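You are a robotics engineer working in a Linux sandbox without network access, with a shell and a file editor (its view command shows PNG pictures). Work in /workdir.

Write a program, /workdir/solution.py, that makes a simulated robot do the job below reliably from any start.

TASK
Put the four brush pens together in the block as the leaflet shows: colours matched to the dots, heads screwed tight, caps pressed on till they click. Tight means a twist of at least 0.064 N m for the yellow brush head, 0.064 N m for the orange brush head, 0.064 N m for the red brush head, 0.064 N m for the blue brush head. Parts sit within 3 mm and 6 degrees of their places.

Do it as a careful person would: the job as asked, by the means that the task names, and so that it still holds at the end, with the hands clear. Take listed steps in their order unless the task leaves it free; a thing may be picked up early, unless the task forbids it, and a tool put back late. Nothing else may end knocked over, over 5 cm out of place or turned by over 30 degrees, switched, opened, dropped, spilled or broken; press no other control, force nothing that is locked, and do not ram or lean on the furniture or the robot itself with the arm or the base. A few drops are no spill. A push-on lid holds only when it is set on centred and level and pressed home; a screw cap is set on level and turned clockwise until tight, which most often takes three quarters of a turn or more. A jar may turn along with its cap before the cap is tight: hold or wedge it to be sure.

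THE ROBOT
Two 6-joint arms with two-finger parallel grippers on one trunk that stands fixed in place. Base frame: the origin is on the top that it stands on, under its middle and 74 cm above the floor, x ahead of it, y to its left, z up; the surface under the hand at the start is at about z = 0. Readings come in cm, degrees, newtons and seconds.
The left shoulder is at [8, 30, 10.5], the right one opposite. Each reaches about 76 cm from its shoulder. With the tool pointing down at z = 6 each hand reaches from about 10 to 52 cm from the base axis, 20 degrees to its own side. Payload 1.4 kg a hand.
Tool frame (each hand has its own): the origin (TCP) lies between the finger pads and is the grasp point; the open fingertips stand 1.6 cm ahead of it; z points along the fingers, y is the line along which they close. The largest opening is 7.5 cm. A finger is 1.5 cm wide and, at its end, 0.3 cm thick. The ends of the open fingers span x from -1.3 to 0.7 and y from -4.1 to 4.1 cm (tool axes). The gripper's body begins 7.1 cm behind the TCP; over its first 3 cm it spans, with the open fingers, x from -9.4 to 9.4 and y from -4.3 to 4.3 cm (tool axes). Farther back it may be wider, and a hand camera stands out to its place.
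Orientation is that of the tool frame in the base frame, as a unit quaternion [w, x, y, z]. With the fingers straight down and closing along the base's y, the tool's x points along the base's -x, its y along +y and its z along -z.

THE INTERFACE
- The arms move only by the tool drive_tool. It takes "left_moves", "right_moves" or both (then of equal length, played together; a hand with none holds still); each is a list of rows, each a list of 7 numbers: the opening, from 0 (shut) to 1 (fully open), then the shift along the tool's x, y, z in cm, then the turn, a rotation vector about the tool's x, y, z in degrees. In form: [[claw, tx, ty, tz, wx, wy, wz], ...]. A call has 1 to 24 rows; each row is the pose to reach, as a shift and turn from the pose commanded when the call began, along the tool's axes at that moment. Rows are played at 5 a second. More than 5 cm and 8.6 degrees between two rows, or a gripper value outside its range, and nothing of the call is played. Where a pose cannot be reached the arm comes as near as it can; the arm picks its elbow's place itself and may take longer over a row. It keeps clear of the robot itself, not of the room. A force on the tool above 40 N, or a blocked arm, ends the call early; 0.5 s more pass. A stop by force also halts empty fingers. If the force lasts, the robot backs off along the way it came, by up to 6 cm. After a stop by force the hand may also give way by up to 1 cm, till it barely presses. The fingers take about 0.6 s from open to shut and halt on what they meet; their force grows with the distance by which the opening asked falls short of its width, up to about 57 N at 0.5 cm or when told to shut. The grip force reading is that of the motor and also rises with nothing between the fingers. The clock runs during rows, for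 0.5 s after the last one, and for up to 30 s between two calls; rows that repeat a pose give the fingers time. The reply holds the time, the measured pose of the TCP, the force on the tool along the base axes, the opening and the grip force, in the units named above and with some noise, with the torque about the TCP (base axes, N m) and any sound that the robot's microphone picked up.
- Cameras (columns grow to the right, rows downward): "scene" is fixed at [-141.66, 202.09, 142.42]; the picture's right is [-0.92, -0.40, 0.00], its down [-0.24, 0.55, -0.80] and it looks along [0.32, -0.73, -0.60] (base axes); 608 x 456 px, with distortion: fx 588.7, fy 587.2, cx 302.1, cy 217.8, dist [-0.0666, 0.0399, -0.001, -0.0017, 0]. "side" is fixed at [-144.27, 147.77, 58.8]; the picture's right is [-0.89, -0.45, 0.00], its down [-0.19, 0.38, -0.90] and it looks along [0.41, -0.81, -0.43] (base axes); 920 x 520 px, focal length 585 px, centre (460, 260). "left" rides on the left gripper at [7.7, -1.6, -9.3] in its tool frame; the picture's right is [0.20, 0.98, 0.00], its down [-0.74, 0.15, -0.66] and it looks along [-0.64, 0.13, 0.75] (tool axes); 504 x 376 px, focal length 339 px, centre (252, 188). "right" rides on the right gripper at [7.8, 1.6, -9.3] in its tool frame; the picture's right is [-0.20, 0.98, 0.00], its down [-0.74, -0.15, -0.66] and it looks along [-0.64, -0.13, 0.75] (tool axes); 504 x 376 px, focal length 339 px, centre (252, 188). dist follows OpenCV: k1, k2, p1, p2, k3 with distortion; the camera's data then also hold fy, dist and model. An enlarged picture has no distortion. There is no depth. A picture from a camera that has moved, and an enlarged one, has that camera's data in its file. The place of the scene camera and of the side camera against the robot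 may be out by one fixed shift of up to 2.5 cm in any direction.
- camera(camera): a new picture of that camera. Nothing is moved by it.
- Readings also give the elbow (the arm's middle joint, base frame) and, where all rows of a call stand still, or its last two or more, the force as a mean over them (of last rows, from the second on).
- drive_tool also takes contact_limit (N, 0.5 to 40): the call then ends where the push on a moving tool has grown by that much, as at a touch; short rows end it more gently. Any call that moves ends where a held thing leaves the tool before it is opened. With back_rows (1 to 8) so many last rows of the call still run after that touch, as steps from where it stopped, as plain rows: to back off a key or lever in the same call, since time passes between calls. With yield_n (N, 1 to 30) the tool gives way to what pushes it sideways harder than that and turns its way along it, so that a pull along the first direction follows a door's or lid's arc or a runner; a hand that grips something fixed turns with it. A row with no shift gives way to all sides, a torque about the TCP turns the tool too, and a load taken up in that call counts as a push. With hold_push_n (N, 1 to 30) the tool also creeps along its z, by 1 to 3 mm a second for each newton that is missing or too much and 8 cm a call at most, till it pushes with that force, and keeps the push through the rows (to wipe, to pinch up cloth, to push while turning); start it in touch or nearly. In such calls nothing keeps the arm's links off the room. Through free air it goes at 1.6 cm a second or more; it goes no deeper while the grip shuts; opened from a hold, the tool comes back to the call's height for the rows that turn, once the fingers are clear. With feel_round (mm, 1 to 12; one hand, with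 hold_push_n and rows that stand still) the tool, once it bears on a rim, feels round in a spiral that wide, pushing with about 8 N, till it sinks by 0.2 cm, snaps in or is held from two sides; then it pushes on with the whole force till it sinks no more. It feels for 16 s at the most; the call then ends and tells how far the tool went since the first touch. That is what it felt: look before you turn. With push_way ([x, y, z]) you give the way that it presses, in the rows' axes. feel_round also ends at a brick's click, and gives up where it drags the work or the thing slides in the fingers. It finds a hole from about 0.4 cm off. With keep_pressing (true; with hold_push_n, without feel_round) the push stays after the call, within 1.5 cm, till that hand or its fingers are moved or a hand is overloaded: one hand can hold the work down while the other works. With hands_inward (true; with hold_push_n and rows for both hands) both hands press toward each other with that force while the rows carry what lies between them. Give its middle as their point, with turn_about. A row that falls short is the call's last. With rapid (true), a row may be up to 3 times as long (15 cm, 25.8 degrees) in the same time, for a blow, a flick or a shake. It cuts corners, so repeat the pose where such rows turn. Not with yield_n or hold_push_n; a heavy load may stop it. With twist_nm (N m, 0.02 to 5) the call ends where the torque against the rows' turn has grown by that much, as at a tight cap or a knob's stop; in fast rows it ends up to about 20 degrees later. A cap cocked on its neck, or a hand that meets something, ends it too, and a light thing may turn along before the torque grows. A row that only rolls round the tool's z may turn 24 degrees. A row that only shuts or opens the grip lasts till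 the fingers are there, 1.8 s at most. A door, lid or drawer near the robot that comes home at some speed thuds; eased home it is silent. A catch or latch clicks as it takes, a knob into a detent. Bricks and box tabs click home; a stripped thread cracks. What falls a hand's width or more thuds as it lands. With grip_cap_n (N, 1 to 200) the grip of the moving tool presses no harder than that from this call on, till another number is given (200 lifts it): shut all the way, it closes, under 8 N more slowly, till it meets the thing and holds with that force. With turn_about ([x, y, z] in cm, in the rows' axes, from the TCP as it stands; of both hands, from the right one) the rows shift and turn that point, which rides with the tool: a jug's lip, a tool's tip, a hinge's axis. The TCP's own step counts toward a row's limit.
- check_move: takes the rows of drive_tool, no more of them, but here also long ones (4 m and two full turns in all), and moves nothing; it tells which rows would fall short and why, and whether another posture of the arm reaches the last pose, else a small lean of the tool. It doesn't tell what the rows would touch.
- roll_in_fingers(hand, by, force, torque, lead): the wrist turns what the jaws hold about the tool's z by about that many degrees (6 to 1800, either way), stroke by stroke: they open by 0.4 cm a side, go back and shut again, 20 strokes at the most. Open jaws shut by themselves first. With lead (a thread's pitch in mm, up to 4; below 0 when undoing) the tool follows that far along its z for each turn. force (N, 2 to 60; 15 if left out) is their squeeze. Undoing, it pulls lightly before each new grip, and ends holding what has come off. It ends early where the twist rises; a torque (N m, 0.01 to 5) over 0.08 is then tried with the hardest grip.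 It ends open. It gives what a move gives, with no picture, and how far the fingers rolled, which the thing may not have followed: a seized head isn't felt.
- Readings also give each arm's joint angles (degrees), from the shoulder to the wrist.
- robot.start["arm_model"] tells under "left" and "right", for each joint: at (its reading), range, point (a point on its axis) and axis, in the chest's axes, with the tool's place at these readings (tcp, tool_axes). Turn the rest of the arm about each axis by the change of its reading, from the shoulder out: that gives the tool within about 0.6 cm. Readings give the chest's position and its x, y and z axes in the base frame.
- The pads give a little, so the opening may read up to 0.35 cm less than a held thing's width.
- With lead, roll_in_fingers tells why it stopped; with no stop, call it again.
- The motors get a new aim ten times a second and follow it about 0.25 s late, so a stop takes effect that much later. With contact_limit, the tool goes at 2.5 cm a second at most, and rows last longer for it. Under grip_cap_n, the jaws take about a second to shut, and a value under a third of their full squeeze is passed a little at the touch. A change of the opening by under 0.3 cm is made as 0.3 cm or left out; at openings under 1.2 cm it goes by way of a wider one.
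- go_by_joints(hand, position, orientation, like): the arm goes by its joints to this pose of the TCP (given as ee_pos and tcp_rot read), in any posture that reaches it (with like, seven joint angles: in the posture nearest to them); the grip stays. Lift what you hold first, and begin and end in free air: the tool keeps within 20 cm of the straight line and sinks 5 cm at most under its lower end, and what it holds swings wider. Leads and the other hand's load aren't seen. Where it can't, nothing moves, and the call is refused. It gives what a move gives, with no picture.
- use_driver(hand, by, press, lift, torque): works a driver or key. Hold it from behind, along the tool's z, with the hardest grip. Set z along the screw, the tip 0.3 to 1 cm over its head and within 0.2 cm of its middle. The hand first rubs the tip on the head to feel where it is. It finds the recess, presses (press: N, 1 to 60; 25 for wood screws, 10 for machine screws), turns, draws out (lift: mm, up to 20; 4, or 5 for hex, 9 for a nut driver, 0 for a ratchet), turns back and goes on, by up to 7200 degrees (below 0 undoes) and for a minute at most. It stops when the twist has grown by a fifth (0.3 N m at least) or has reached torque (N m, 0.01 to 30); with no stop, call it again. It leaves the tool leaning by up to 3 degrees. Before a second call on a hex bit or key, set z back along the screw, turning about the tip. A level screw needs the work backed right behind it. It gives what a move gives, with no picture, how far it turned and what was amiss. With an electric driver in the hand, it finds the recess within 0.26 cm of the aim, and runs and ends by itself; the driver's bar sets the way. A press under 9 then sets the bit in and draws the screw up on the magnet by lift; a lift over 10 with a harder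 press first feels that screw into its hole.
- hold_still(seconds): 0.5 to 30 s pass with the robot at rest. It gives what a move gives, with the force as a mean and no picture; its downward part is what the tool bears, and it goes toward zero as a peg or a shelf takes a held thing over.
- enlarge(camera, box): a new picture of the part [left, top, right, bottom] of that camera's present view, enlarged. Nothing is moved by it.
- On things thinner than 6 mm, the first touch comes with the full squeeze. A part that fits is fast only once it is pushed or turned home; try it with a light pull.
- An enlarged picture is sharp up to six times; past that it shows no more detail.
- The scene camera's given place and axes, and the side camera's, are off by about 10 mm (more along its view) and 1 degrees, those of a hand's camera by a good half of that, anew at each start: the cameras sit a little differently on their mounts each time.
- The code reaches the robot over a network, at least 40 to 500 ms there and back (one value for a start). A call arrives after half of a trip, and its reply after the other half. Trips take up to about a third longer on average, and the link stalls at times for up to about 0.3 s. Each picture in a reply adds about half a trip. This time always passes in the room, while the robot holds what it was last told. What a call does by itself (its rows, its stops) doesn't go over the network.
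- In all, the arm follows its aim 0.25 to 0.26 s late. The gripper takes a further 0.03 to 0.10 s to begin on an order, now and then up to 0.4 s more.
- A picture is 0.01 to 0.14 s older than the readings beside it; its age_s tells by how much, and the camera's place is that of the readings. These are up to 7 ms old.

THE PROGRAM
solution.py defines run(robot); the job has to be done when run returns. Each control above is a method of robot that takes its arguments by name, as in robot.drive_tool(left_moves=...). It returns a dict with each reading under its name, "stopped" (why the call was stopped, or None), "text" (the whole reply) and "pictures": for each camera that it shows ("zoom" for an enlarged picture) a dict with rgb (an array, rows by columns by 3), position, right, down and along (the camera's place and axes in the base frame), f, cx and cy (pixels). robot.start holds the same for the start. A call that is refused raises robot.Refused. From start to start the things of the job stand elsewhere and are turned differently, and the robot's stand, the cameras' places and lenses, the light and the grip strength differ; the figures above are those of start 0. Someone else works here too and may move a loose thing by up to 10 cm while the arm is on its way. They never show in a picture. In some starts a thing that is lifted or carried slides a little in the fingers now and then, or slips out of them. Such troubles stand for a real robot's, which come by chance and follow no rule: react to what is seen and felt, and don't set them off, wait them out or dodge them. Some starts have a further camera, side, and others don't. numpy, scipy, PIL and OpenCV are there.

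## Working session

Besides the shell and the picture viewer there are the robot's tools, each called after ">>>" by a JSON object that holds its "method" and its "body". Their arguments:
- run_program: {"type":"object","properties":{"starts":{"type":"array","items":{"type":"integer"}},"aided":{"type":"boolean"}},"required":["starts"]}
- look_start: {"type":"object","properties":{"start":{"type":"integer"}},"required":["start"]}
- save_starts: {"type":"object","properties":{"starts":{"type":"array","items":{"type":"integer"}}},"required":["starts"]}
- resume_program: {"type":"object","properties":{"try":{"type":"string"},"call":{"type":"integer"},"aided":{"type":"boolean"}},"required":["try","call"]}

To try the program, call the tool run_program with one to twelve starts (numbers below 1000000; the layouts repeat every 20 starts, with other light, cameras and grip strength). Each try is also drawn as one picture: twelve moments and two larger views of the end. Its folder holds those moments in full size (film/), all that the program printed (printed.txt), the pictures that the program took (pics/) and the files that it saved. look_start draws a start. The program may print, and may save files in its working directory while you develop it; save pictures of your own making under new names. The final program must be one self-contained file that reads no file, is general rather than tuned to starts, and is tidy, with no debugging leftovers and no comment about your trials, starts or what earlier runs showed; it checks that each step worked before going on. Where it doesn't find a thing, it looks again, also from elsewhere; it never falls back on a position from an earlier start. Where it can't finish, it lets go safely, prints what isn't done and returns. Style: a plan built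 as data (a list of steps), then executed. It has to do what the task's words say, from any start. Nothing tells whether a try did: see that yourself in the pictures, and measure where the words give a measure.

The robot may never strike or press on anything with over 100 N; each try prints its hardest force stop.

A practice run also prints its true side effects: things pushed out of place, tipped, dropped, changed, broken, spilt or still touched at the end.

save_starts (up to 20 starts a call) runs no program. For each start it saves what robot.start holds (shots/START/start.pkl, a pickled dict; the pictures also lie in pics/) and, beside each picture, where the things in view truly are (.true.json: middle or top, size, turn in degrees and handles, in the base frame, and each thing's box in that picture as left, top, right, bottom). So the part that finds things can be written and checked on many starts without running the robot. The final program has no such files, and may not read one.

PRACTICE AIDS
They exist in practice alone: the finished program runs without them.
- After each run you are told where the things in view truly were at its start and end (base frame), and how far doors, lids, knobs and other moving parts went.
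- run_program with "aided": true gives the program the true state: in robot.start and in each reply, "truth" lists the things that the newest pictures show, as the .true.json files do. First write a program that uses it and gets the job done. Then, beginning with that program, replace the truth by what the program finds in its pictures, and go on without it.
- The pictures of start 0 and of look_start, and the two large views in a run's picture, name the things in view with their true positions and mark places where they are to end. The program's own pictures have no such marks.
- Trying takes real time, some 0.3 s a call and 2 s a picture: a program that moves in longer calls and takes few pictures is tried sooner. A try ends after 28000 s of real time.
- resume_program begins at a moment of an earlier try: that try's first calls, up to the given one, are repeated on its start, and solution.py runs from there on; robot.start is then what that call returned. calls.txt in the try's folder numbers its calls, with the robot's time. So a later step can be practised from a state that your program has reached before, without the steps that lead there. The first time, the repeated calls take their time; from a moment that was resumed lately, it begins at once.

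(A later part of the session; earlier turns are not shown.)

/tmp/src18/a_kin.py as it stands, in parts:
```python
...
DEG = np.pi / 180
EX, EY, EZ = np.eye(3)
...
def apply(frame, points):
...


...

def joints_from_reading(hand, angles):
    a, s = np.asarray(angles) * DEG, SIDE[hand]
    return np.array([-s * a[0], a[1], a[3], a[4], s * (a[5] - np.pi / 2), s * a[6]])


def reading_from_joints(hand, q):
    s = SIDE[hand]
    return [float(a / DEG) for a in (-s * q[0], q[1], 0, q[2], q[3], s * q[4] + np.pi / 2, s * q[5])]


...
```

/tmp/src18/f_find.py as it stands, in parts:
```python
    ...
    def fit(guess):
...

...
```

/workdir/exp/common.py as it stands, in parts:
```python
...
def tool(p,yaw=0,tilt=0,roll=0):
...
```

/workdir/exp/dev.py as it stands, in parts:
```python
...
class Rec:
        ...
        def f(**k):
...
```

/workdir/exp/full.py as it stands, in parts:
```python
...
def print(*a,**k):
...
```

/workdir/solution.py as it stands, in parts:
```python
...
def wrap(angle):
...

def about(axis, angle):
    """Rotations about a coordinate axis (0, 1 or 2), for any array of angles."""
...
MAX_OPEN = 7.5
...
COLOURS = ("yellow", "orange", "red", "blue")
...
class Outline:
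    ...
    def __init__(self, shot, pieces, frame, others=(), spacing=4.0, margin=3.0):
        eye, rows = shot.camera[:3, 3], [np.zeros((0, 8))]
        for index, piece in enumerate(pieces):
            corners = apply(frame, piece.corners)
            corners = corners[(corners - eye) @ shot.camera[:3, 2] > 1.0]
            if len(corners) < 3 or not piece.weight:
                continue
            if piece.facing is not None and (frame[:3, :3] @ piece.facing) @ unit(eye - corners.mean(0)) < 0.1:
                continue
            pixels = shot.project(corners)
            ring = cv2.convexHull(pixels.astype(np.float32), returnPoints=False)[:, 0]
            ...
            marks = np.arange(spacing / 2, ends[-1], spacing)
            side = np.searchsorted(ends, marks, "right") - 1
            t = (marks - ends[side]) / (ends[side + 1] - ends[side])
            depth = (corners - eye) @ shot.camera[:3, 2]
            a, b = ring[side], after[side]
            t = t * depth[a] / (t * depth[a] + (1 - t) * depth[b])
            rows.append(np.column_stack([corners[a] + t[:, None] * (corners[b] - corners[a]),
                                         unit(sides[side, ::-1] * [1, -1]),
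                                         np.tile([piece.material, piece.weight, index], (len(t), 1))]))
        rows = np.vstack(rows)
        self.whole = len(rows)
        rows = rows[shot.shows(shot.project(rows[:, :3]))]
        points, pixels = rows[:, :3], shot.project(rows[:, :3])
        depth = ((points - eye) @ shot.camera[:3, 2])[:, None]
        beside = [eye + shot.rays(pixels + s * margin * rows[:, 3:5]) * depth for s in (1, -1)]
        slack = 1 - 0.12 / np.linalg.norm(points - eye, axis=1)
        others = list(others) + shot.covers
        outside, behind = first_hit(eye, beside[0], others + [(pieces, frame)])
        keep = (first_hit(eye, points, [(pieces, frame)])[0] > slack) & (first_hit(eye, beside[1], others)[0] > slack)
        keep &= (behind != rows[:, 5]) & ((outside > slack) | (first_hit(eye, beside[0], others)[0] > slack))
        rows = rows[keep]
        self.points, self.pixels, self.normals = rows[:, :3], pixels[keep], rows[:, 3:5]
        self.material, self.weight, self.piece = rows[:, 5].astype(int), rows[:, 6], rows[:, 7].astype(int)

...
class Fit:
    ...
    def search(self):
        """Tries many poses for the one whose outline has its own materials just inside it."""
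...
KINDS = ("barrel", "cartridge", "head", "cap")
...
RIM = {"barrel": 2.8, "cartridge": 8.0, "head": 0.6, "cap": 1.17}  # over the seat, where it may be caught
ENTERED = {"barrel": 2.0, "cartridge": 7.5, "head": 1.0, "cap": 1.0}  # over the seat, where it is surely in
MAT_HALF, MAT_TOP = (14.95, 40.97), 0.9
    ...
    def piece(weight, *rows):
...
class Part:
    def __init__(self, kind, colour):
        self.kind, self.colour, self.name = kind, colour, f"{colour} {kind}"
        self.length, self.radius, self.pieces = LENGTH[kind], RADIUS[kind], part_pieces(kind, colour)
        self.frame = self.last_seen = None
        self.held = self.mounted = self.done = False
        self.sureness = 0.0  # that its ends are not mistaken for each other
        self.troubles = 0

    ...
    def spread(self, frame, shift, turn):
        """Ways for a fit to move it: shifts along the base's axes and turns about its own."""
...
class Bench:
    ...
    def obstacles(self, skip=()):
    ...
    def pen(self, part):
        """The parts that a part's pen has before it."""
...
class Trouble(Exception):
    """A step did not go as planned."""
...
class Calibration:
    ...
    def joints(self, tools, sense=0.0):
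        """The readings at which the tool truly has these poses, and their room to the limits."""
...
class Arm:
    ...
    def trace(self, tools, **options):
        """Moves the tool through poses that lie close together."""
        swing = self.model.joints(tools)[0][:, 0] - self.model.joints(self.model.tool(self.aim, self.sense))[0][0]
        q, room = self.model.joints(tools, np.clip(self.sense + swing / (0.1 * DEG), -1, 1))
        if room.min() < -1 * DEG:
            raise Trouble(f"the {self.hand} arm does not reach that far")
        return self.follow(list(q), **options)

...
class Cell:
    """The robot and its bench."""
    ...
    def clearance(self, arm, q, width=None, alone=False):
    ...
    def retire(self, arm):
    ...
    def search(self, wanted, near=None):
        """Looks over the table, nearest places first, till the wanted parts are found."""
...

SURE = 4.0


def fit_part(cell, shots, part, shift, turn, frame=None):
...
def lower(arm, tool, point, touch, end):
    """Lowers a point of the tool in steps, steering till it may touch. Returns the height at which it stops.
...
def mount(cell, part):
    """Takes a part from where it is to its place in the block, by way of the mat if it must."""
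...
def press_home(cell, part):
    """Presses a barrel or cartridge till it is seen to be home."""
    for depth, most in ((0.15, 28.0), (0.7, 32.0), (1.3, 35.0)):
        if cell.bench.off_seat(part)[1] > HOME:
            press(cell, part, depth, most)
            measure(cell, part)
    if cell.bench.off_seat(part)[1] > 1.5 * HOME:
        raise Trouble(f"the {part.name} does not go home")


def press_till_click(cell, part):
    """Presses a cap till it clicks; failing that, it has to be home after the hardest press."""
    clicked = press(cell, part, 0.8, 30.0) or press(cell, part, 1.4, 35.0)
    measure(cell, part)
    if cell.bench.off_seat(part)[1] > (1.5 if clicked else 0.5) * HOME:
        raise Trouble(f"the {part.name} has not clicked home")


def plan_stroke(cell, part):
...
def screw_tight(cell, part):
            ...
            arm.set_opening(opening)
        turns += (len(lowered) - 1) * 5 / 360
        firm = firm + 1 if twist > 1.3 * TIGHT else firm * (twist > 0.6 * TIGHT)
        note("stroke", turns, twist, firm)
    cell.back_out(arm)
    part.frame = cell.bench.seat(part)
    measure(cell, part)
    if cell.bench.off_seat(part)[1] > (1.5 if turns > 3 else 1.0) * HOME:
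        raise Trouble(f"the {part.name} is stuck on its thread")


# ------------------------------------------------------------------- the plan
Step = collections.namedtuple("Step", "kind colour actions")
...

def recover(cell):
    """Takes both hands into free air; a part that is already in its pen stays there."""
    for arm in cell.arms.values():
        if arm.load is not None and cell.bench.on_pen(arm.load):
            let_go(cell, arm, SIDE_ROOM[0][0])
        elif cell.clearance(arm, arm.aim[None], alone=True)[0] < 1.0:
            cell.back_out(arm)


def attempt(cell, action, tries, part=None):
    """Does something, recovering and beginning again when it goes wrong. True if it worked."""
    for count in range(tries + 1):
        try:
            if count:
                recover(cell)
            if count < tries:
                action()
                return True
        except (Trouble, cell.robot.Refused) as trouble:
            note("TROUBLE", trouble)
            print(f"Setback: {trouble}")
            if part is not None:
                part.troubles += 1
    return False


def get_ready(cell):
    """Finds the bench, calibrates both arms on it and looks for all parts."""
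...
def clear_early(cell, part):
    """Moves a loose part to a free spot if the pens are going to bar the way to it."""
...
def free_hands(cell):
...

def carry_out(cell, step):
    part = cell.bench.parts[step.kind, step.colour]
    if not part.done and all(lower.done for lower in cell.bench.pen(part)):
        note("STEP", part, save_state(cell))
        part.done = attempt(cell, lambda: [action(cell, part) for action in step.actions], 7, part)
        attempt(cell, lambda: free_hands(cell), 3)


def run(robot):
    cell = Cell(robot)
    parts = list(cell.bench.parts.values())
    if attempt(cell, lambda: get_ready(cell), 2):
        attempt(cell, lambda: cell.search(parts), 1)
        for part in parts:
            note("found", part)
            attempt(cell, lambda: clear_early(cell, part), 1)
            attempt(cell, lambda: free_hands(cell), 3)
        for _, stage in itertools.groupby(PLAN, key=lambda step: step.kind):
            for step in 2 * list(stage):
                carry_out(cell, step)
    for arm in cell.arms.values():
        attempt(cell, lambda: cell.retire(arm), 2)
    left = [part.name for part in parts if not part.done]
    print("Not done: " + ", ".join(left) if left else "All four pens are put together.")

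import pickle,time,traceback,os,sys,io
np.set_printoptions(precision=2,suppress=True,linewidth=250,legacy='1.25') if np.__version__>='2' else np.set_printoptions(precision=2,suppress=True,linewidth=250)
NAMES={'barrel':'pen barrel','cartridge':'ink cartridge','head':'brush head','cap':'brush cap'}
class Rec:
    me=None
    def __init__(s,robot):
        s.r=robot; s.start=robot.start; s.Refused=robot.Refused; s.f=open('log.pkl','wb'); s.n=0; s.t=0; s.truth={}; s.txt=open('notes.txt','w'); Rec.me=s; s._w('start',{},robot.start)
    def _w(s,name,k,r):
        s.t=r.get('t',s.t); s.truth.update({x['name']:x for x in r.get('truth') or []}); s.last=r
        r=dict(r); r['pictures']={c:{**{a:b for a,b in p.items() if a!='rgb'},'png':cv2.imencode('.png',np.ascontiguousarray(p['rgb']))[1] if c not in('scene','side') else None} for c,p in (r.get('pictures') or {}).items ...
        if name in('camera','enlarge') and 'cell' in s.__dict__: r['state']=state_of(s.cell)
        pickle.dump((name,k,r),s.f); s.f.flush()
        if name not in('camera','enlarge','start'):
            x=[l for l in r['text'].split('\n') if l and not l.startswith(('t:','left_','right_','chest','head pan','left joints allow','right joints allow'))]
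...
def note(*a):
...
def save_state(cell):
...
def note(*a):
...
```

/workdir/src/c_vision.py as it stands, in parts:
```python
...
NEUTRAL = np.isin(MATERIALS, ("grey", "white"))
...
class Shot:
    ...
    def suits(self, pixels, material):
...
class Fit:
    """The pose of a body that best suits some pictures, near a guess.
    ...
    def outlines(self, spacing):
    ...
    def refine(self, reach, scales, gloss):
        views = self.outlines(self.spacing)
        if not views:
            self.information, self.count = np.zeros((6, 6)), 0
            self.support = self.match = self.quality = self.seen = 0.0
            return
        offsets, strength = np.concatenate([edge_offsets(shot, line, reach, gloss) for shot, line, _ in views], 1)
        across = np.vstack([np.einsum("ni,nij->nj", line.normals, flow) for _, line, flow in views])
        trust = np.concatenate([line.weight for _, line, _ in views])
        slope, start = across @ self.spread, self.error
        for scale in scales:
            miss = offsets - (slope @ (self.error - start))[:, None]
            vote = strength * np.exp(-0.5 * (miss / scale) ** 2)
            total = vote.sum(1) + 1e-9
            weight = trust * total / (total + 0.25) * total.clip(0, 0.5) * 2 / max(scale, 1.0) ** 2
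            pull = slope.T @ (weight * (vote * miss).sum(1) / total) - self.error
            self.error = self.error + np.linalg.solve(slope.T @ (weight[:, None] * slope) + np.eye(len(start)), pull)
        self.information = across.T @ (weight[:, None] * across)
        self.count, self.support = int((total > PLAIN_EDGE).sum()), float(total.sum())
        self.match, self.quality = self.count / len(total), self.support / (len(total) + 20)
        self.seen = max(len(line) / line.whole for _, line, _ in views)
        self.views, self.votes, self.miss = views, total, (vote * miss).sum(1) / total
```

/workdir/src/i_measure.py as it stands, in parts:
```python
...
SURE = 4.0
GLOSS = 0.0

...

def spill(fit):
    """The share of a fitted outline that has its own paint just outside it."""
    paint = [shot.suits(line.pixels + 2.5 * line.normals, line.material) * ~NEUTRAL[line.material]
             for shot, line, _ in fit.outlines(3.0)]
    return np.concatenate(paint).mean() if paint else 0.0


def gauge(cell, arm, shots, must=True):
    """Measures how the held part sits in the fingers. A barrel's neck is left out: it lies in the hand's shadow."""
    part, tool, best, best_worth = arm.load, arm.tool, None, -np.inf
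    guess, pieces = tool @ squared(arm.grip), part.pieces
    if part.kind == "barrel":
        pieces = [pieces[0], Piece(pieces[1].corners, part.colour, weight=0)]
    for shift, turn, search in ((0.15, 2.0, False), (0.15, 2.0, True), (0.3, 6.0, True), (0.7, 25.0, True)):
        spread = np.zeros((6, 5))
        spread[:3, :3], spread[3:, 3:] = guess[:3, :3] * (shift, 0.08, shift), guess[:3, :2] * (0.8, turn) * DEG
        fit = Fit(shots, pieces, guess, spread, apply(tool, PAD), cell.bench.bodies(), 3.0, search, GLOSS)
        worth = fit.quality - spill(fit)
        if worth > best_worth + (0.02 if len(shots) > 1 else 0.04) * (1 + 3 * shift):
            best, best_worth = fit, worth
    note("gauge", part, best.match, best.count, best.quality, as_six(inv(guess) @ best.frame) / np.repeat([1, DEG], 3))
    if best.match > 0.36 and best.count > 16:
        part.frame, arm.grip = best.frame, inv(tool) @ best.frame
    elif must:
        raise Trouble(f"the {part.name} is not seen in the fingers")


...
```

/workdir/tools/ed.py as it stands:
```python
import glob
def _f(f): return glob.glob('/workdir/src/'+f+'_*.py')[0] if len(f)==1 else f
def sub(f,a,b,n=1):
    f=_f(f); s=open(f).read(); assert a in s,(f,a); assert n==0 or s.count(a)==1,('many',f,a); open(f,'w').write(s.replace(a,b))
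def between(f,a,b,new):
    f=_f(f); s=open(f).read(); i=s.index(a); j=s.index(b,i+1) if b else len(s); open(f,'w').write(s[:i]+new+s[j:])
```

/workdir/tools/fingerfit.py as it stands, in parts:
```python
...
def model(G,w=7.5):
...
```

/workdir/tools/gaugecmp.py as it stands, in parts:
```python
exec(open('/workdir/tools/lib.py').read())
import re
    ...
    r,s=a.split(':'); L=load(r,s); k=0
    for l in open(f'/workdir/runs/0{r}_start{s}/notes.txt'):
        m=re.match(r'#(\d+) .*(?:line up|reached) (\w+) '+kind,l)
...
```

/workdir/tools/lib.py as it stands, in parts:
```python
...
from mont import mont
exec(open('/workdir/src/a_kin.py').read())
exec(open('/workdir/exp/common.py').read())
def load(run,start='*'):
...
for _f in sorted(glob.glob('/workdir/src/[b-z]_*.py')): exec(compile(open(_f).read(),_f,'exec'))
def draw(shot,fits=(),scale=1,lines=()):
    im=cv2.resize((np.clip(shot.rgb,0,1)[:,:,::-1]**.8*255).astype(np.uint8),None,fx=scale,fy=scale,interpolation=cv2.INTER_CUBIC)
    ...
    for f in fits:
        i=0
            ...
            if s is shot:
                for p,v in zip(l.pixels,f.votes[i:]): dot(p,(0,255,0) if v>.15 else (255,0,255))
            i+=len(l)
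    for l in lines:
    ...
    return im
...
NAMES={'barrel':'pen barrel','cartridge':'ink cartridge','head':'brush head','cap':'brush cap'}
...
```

View /workdir/view/a.png

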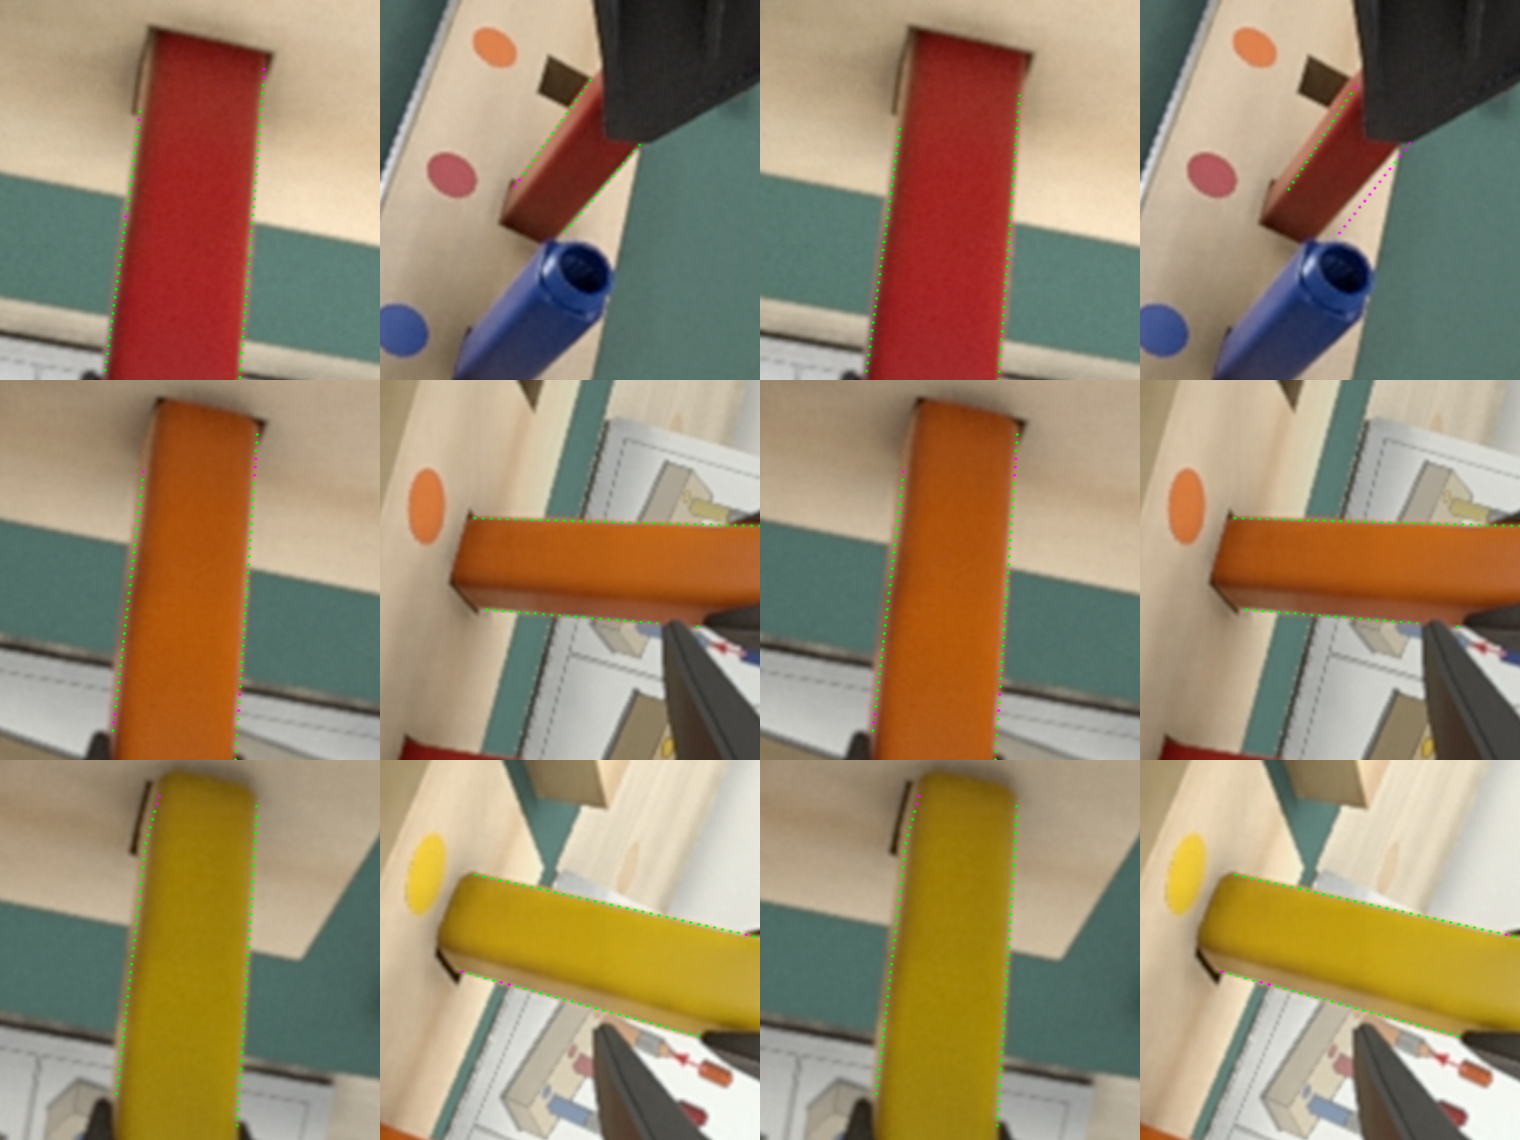

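```bash
cd /workdir && cat > /tmp/p.py <<'EOF'
import sys; sys.path.insert(0,'/workdir/tools')
from ed import *
between('i','def spill(','def gauge(','''def soundness(fit):
    """How well a fit suits its pictures, each counting alike; its own paint just outside it counts against it."""
    spills = [shot.suits(line.pixels + 2.5 * line.normals, line.material) * ~NEUTRAL[line.material]
              for shot, line, _ in fit.outlines(3.0)]
    return (sum(votes.sum() / (len(votes) + 15) for votes in fit.votes) - sum(map(np.mean, spills))) / len(fit.shots)


''')
sub('i','worth = fit.quality - spill(fit)','worth = soundness(fit)')
sub('c','        self.views, self.votes, self.miss = views, total, (vote * miss).sum(1) / total\n','        self.votes = np.split(total, np.cumsum([len(line) for _, line, _ in views])[:-1])\n')
sub('c','self.information, self.count = np.zeros((6, 6)), 0','self.information, self.count, self.votes = np.zeros((6, 6)), 0, []')
sub('/workdir/tools/lib.py','''def draw(''','''_refine=Fit.refine
def _r(s,*a): s.views=s.outlines(s.spacing) if DRAW else []; _refine(s,*a)
Fit.refine=_r; DRAW=True
def draw(''')
sub('/workdir/tools/lib.py','f.votes[i:]','np.concatenate(f.votes)[i:]')
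sub('/workdir/tools/gaugecmp.py','R=[];','DRAW=False; R=[];')
EOF
python /tmp/p.py; grep -n "\.views\b\|\.miss\b\|\.votes" src/*.py | grep -v "model.views\|self.views"; export OMP_NUM_THREADS=1; python tools/gaugecmp.py barrel 18:56 18:57 18:54 18:50 18:44 18:61 > /tmp/o1 & (for k in cartridge head cap; do python tools/gaugecmp.py $k 18:57 18:48 18:51; done) > /tmp/o2; wait; cat /tmp/o1 /tmp/o2
```

```text
src/c_vision.py:281:            self.information, self.count, self.votes = np.zeros((6, 6)), 0, []
src/c_vision.py:299:        self.votes = np.split(total, np.cumsum([len(line) for _, line, _ in views])[:-1])
src/i_measure.py:115:    return (sum(votes.sum() / (len(votes) + 15) for votes in fit.votes) - sum(map(np.mean, spills))) / len(fit.shots)
56 152 red [0.34 0.06 0.02]
56 155 red [0.35 0.34 0.09]
56 160 red [0.36 0.38 0.38]
56 163 red [0.39 0.39 0.39]
56 171 red [0.42 0.4  0.36]
61 96 blue [0.23 0.1  0.1 ]
barrel 66 [[1.04 0.45 0.88]
 [0.95 0.37 0.86]
 [0.83 0.37 0.84]]
51 415 blue [0.22 0.22 0.22]
cartridge 30 [[0.54 0.59 0.46]
 [0.54 0.59 0.46]
 [0.54 0.59 0.46]]
head 28 [[0.4  0.62 0.67]
 [0.39 0.61 0.67]
 [0.39 0.61 0.66]]
57 1108 yellow [0.31 0.31 0.31]
51 1294 blue [0.27 0.27 0.27]
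cap 24 [[0.79 0.76 0.69]
 [0.79 0.76 0.68]
 [0.79 0.76 0.69]]
```

```bash
cd /workdir && sed -i 's/^GLOSS = 0.0$/GLOSS = 0.8/' src/i_measure.py && sed -n 1,74p src/a_kin.py && sed -n '/^def read_dots/,$p' src/f_find.py
```

```text
import collections
import itertools

import cv2
import numpy as np
from scipy import ndimage, optimize
from scipy.spatial import ConvexHull
from scipy.spatial.transform import Rotation

# ---------------------------------------------------------------- geometry
# Lengths are in cm and angles in radians; a pose is a 4 x 4 matrix.

DEG = np.pi / 180
EX, EY, EZ = np.eye(3)


def unit(v):
    v = np.asarray(v, float)
    return v / np.maximum(np.linalg.norm(v, axis=-1, keepdims=True), 1e-12)


def rot(vector):
    return Rotation.from_rotvec(vector).as_matrix()


def rotvec(matrix):
    return Rotation.from_matrix(matrix).as_rotvec()


def pose(position=(0, 0, 0), axes=np.eye(3)):
    position, axes = np.asarray(position, float), np.asarray(axes, float)
    out = np.zeros(np.broadcast_shapes(position.shape[:-1], axes.shape[:-2]) + (4, 4))
    out[..., :3, :3], out[..., :3, 3], out[..., 3, 3] = axes, position, 1
    return out


def inv(frame):
    back = np.swapaxes(frame[..., :3, :3], -1, -2)
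    return pose(-(back @ frame[..., :3, 3:])[..., 0], back)


def apply(frame, points):
    return np.asarray(points, float) @ frame[:3, :3].T + frame[:3, 3]


def shifted(frame, shift):
    out = frame.copy()
    out[..., :3, 3] += shift
    return out


def nudge(six):
    """The small pose with shift six[:3] and rotation vector six[3:]."""
    return pose(six[:3], rot(six[3:]))


def as_six(frame):
    return np.concatenate([frame[:3, 3], rotvec(frame[:3, :3])])


def wrap(angle):
    return (angle + np.pi) % (2 * np.pi) - np.pi


def about(axis, angle):
    """Rotations about a coordinate axis (0, 1 or 2), for any array of angles."""
    angle = np.asarray(angle, float)
    out = np.zeros(angle.shape + (3, 3))
    i, j = (axis + 1) % 3, (axis + 2) % 3
    out[..., axis, axis] = 1
    out[..., i, i] = out[..., j, j] = np.cos(angle)
    out[..., j, i] = np.sin(angle)
    out[..., i, j] = -out[..., j, i]
    return out
def read_dots(shot, bench):
    dots = apply(bench.block, np.column_stack([DOTS, np.full(len(DOTS), BLOCK_TOP)]))
    suits = shot.suits(shot.project(dots), np.arange(len(COLOURS))[:, None])
    bench.dot_votes += suits * in_sight(shot, dots, bench.bodies())


def resting_point(shot, bench, pixel, height):
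    """The point seen at a pixel that lies a height over what is under it."""
    levels = sorted({BLOCK_TOP, MAT_TOP, 0.0} | {top for _, _, top in RACKS.values()}, reverse=True)
    points = [shot.on_level(pixel, level + height) for level in levels]
    return [point for level, point in zip(levels, points) if bench.level(point) == level] or points[-2:-1]


def part_guesses(shot, bench, part, blob):
    """Poses in which a part could show this patch of its colour, with how far each may be off and its odds."""
    centre, painted, eye = blob.mean(0), PAINTED_AT[part.kind], shot.camera[:3, 3]

    def on_axis(frame):
        axis = apply(frame, np.linspace(1, part.length, 12)[:, None] * EZ)
        return np.linalg.norm(np.cross(axis - eye, unit(shot.rays(centre))), axis=1).min() < 1.2

    def promise(frame):
        line = Outline(shot, part.pieces, frame)
        return shot.bounds(line.pixels + line.normals / 2, 2.5 * line.normals, line.material).sum() / (len(line) + 10)

    for frame in filter(on_axis, [bench.frame @ pose(slot) for slot in SLOTS.get(part.kind, ())]):
        yield frame, part.spread(frame, (0.1, 0.1, 0.02), 0.6), 1.0
    if np.isfinite(first_hit(eye, shot.on_level(centre[None], 0.0), bench.unseen_slots())[0][0]):
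        return
    if part.last_seen is not None and all(lower.mounted for lower in bench.pen(part)):
        heights = np.arange(0, ENTERED[part.kind], 1.0)
        for frame in filter(on_axis, bench.seat(part) @ pose(heights[:, None] * EZ)):
            yield frame, part.spread(frame, (0.08, 0.08, 0.4), 1.0), 1.1
    for point in resting_point(shot, bench, centre, painted):
        standing = pose(point - painted * EZ)
        yield standing, part.spread(standing, (0.3, 0.3, 0.05), (1, 1, 25)), 0.95
    for point in resting_point(shot, bench, centre, part.radius):
        lying = max(pose(point, lying_axes(np.arange(0, 360, 15) * DEG)) @ pose(-painted * EZ), key=promise)
        yield lying, part.spread(lying, (0.1 * part.length, 0.1 * part.length, 0.05), (10, 5, 2)), 0.95
        if part.last_seen is not None:
            yield lying, part.spread(lying, 1.0, (15, 25, 20)), 0.8


def recognise(shot, bench):
    """Gives a pose to each part that the picture shows where none was known to be."""
    eye = shot.camera[:3, 3]
    dots = shot.project(apply(bench.block, np.column_stack([DOTS, np.full(len(DOTS), BLOCK_TOP)])))
    for colour, blob in [(colour, blob) for colour in COLOURS for blob in blobs(shot, colour)]:
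        spot, ends = shot.on_level(blob.mean(0)[None], 2.0), shot.on_level(blob[::1 + len(blob) // 60], 0.0)
        bodies, paint = bench.bodies(), COLOURS.index(colour)
        if (np.linalg.norm(spot - eye) > 48 or bench.leaflet.blocks(eye, spot, -1.5)[0]
                or np.linalg.norm(dots - blob.mean(0), axis=1).min() < 8
                or (first_hit(eye, ends, bodies)[1] == paint).mean() > 0.4):
            continue
        found = []
        for part in (part for part in bench.missing() + bench.loose() * (len(blob) > 100) if part.colour == colour):
            for guess, spread, odds in part_guesses(shot, bench, part, blob):
                fit = Fit([shot], part.pieces, guess, spread, apply(guess, PAINTED_AT[part.kind] * EZ),
                          bench.bodies([part]), 3.0)
                covered = (first_hit(eye, ends, [(part.pieces, fit.frame)])[1] == paint).mean()
                if (fit.seen > 0.4 or odds > 1) and fit.count > 20:
                    found.append((fit.match * covered * odds - 0.17 * (part.frame is not None), part, fit))
        score, part, fit = max(found, key=lambda entry: entry[0], default=(0, None, None))
        if score > 0.54:
            note("recognised", part, score, part.frame is not None, apply(fit.frame, part.length / 2 * EZ))
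            part.frame, part.sureness = fit.frame, 0.0
            part.last_seen = part.middle
```

```bash
cd /workdir && cat > tools/moved.py <<'EOF'
exec(open('/workdir/tools/lib.py').read())
import re
for d in sorted(glob.glob('/workdir/runs/%s_start*'%sys.argv[1])):
    r,s=re.findall(r'\d+',d); L=load(r,s); first={}; last={}; out=[]
    for l in open(d+'/notes.txt'):
        m=re.match(r'#(\d+) \S+ \S+ (?:grip|roll) (\w+) (\w+)',l)
        if m: first.setdefault(m[2]+' '+NAMES[m[3]],int(m[1]))
    for i,(n,k,rep) in enumerate(L):
        for t in rep.get('truth') or []:
            c=t.get('centre') or t.get('top')
            if c is None: continue
            nm=t['name']
            if nm in last and i<first.get(nm,1e9) and np.linalg.norm(np.subtract(c,last[nm][1]))>.8: out.append((nm,last[nm],i,c))
            last[nm]=(i,c)
    print(r,s,out); del L
EOF
python tools/moved.py '01[678]'
```

```text
016 0 [('red brush head', (1220, [20.5, -7.2, 1.9]), 1221, [21.5, -13.6, 1.9])]
016 5 []
016 6 [('red brush head', (677, [29.1, 41.0, 1.9]), 678, [31.0, 35.0, 1.9])]
016 7 []
017 22 []
017 23 []
017 24 []
017 28 []
017 29 []
017 31 []
017 32 []
017 35 []
017 36 []
017 39 []
018 44 []
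018 48 []
018 50 []
018 51 [('red brush head', (585, [23.8, 16.7, 1.9]), 586, [21.5, 9.1, 1.9])]
018 53 []
018 54 []
018 56 []
018 57 []
018 58 []
018 61 []
```

```bash
cd /workdir && cat > /tmp/p.py <<'EOF'
import sys; sys.path.insert(0,'/workdir/tools')
from ed import *
sub('a','import collections\n','''"""Puts four brush pens together in their block: barrels, then cartridges, heads and caps.

The arms' readings are rough, so all is measured with the hand cameras against the bench itself (mat,
racks and block). One hand works while the other watches from the side. The plan is at the end of the file.
"""

import collections
''')
between('a','def wrap(','def about(','')
sub('i','SURE = 4.0\nGLOSS = 0.8\n','SURE = 4.0\n')
sub('i','3.0, search, GLOSS)','3.0, search, gloss=0.8)')
sub('k','''        raise Trouble(f"the {part.name} is stuck on its thread")
''','''        raise Trouble(f"the {part.name} is stuck on its thread")
    return f"tight at {twist:.2f} N m"
''')
sub('k','''        raise Trouble(f"the {part.name} has not clicked home")
''','''        raise Trouble(f"the {part.name} has not clicked home")
    return "clicked" if clicked else "home, but no click was heard"
''')
sub('k','''        raise Trouble(f"the {part.name} does not go home")
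''','''        raise Trouble(f"the {part.name} does not go home")
    return "home"
''')
between('l','Step = ','def recover','''Step = collections.namedtuple("Step", "kind colour fasten")
PLAN = ([Step("barrel", colour, press_home) for colour in COLOURS[::-1]]
        + [Step("cartridge", colour, press_home) for colour in COLOURS]
        + [Step("head", colour, screw_tight) for colour in COLOURS[::-1]]
        + [Step("cap", colour, press_till_click) for colour in COLOURS])


''')
between('l','def carry_out',None,'''def carry_out(cell, step):
    """Mounts and fastens a step's part, unless that is done or its pen is not ready for it."""
    part = cell.bench.parts[step.kind, step.colour]

    def fit():
        mount(cell, part)
        part.result = step.fasten(cell, part)

    if not part.result and all(lower.result for lower in cell.bench.pen(part)):
        note("STEP", part, save_state(cell))
        attempt(cell, fit, 7, part)
        attempt(cell, lambda: free_hands(cell), 3)


def report(parts):
    for kind in KINDS:
        results = [f"{part.colour} {part.result or 'not done'}" for part in parts if part.kind == kind]
        print(f"{kind.capitalize()}s: {', '.join(results)}")
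    left = [part.name for part in parts if not part.result]
    print("Not done: " + ", ".join(left) if left else "All four pens are put together.")


def run(robot):
    cell = Cell(robot)
    parts = list(cell.bench.parts.values())
    if attempt(cell, lambda: get_ready(cell), 2):
        attempt(cell, lambda: cell.search(parts), 1)
        for part in parts:
            note("found", part)
            attempt(cell, lambda: clear_early(cell, part), 1)
            attempt(cell, lambda: free_hands(cell), 3)
        for _, stage in itertools.groupby(PLAN, key=lambda step: step.kind):
            for step in 2 * list(stage):  # what fails gets a second turn after the rest of its stage
                carry_out(cell, step)
    for arm in cell.arms.values():
        attempt(cell, lambda: cell.retire(arm), 2)
    report(parts)
''')
sub('d','        self.held = self.mounted = self.done = False\n','        self.held = self.mounted = False\n        self.result = None  # in words, once it is fastened\n')
EOF
python /tmp/p.py; grep -n "\.done" src/*.py; cat > final.sh <<'EOF'
#!/bin/sh
cd /workdir && cat src/[a-z]_*.py | grep -v '^ *note(' > solution.py && python - <<'E'
import ast,re,collections
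s=open('/workdir/solution.py').read(); t=ast.parse(s); c=collections.Counter(re.findall(r'\w+',s))
for i,l in enumerate(s.split('\n')):
    if len(l)>120: print('long',i+1,l)
for n in ast.walk(t):
    nm=getattr(n,'name',None) or (n.id if isinstance(n,ast.Name) and isinstance(n.ctx,ast.Store) else n.attr if isinstance(n,ast.Attribute) and isinstance(n.ctx,ast.Store) else None)
    if nm and c[nm]==1: print('unused',nm)
    if isinstance(n,ast.FunctionDef):
        st={x.id for x in ast.walk(n) if isinstance(x,ast.Name) and isinstance(x.ctx,ast.Store)}|{a.arg for a in n.args.args}; ld={x.id for x in ast.walk(n) if isinstance(x,ast.Name) and isinstance(x.ctx,ast.Load)}
        if st-ld-{'_','self'}: print('local',n.name,st-ld-{'_','self'})
ld={x.attr for x in ast.walk(t) if isinstance(x,ast.Attribute) and isinstance(x.ctx,ast.Load)}
print('attrs',{x.attr for x in ast.walk(t) if isinstance(x,ast.Attribute) and isinstance(x.ctx,ast.Store)}-ld, 'note' in c, len(s.split('\n')))
import builtins,symtable
def g(tb): return {x.get_name() for x in tb.get_symbols() if x.is_global() and x.is_referenced()}.union(*map(g,tb.get_children()))
ns={}; exec(s,ns); print('undefined',g(symtable.symtable(s,'s','exec'))-set(ns)-set(dir(builtins)))
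E
EOF
chmod +x final.sh; ./final.sh
```

```text
long 1397                 arm.opening = arm.width = MAX_OPEN if self.clearance(arm, arm.q[None], MAX_OPEN)[0] > 0.5 else arm.opening
long 1667     return Fit(shots, part.pieces, frame, part.spread(frame, shift, turn), apply(frame, part.length / 2 * EZ), others, 3.0)
long 1908     scores = ease(cell, arm, tools, 2 * part.radius + 1.0, rise, cell.bench.obstacles()) * (1 - np.abs(tools[..., 2, 1]))
unused joints_from_reading
unused numpy
unused __len__
local follow {'lead'}
local cost {'q'}
local novelty {'sight'}
attrs {'piece'} False 2340
undefined {'y', 'kind', 'hand', 'front', 's', 'top', 'radius', 'i', 'half', 'dot', 'colour', 'hole', 'count', 'x', 'z', 'peg', 'centre', 'back', 'slots'}
```

```bash
cd /workdir && grep -l joints_from_reading tools/*.py exp/*.py; cat > /tmp/p.py <<'EOF'
import sys; sys.path.insert(0,'/workdir/tools')
from ed import *
s=open('/workdir/src/a_kin.py').read(); f=s[s.index('def joints_from_reading'):s.index('def reading_from_joints')]
open('/workdir/exp/common.py','a').write('\n'+f)
between('a','def joints_from_reading','def reading_from_joints','')
sub('g','''                arm.opening = arm.width = MAX_OPEN if self.clearance(arm, arm.q[None], MAX_OPEN)[0] > 0.5 else arm.opening
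''','''                if self.clearance(arm, arm.q[None], MAX_OPEN)[0] > 0.5:
                    arm.opening = arm.width = MAX_OPEN
''')
sub('i','''    return Fit(shots, part.pieces, frame, part.spread(frame, shift, turn), apply(frame, part.length / 2 * EZ), others, 3.0)
''','''    middle = apply(frame, part.length / 2 * EZ)
    return Fit(shots, part.pieces, frame, part.spread(frame, shift, turn), middle, others, 3.0)
''')
sub('j','''cell.bench.obstacles()) * (1 - np.abs(tools[..., 2, 1]))
''','''cell.bench.obstacles())
    scores *= 1 - np.abs(tools[..., 2, 1])
''')
sub('c','[np.zeros((0, 8))]\n        for index, piece in enumerate(pieces):','[np.zeros((0, 7))]\n        for piece in pieces:')
sub('c','[piece.material, piece.weight, index]','[piece.material, piece.weight]')
sub('c','self.material, self.weight, self.piece = rows[:, 5].astype(int), rows[:, 6], rows[:, 7].astype(int)','self.material, self.weight = rows[:, 5].astype(int), rows[:, 6]')
sub('e','''        swing = self.model.joints(tools)[0][:, 0] - self.model.joints(self.model.tool(self.aim, self.sense))[0][0]
''','''        start, start_room = self.model.joints(self.model.tool(self.aim, self.sense))
        swing = self.model.joints(tools)[0][:, 0] - start[0]
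''')
sub('e','if room.min() < -1 * DEG:','if room.min() < min(start_room, 0) - DEG:')
sub('d','ENTERED = {"barrel": 2.0,','ENTERED = {"barrel": 1.75,')
sub('l','except (Trouble, cell.robot.Refused) as trouble:','except Exception as trouble:  # whatever it is, the hands still have to be freed')
EOF
python /tmp/p.py; ./final.sh; OMP_NUM_THREADS=1 python tools/held.py 18:56:151,152; python - <<'EOF'
import pickle
ns={}; exec(open('/workdir/solution.py').read(),ns)
class R:
    start=pickle.load(open('/workdir/shots/0/start.pkl','rb'))
    class Refused(Exception): pass
    def __getattr__(s,n):
        def f(**k): raise s.Refused('no')
        return f
ns['run'](R())
EOF
cp solution.py /tmp/final19.py
```

```text
tools/errfit.py
exp/e1.py
unused numpy
unused __len__
local follow {'lead'}
local cost {'q'}
local novelty {'sight'}
attrs set() False 2339
undefined {'z', 's', 'front', 'radius', 'centre', 'back', 'hand', 'x', 'half', 'colour', 'dot', 'slots', 'count', 'kind', 'top', 'hole', 'peg', 'i', 'y'}
gauge red barrel 0.94 116 0.43 [-0.   -0.04 -0.07 -0.34  0.05  0.  ]
18:56:151,152 [ 0.   -0.01  0.02] 1 [(0.97, 322), (0.94, 286)]
Setback: no
Setback: no
Setback: no
Setback: no
Setback: no
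Setback: no
Setback: no
Setback: no
Setback: no
Barrels: yellow not done, orange not done, red not done, blue not done
Cartridges: yellow not done, orange not done, red not done, blue not done
Heads: yellow not done, orange not done, red not done, blue not done
Caps: yellow not done, orange not done, red not done, blue not done
Not done: yellow barrel, orange barrel, red barrel, blue barrel, yellow cartridge, orange cartridge, red cartridge, blue cartridge, yellow head, orange head, red head, blue head, yellow cap, orange cap, red cap, blue cap
```

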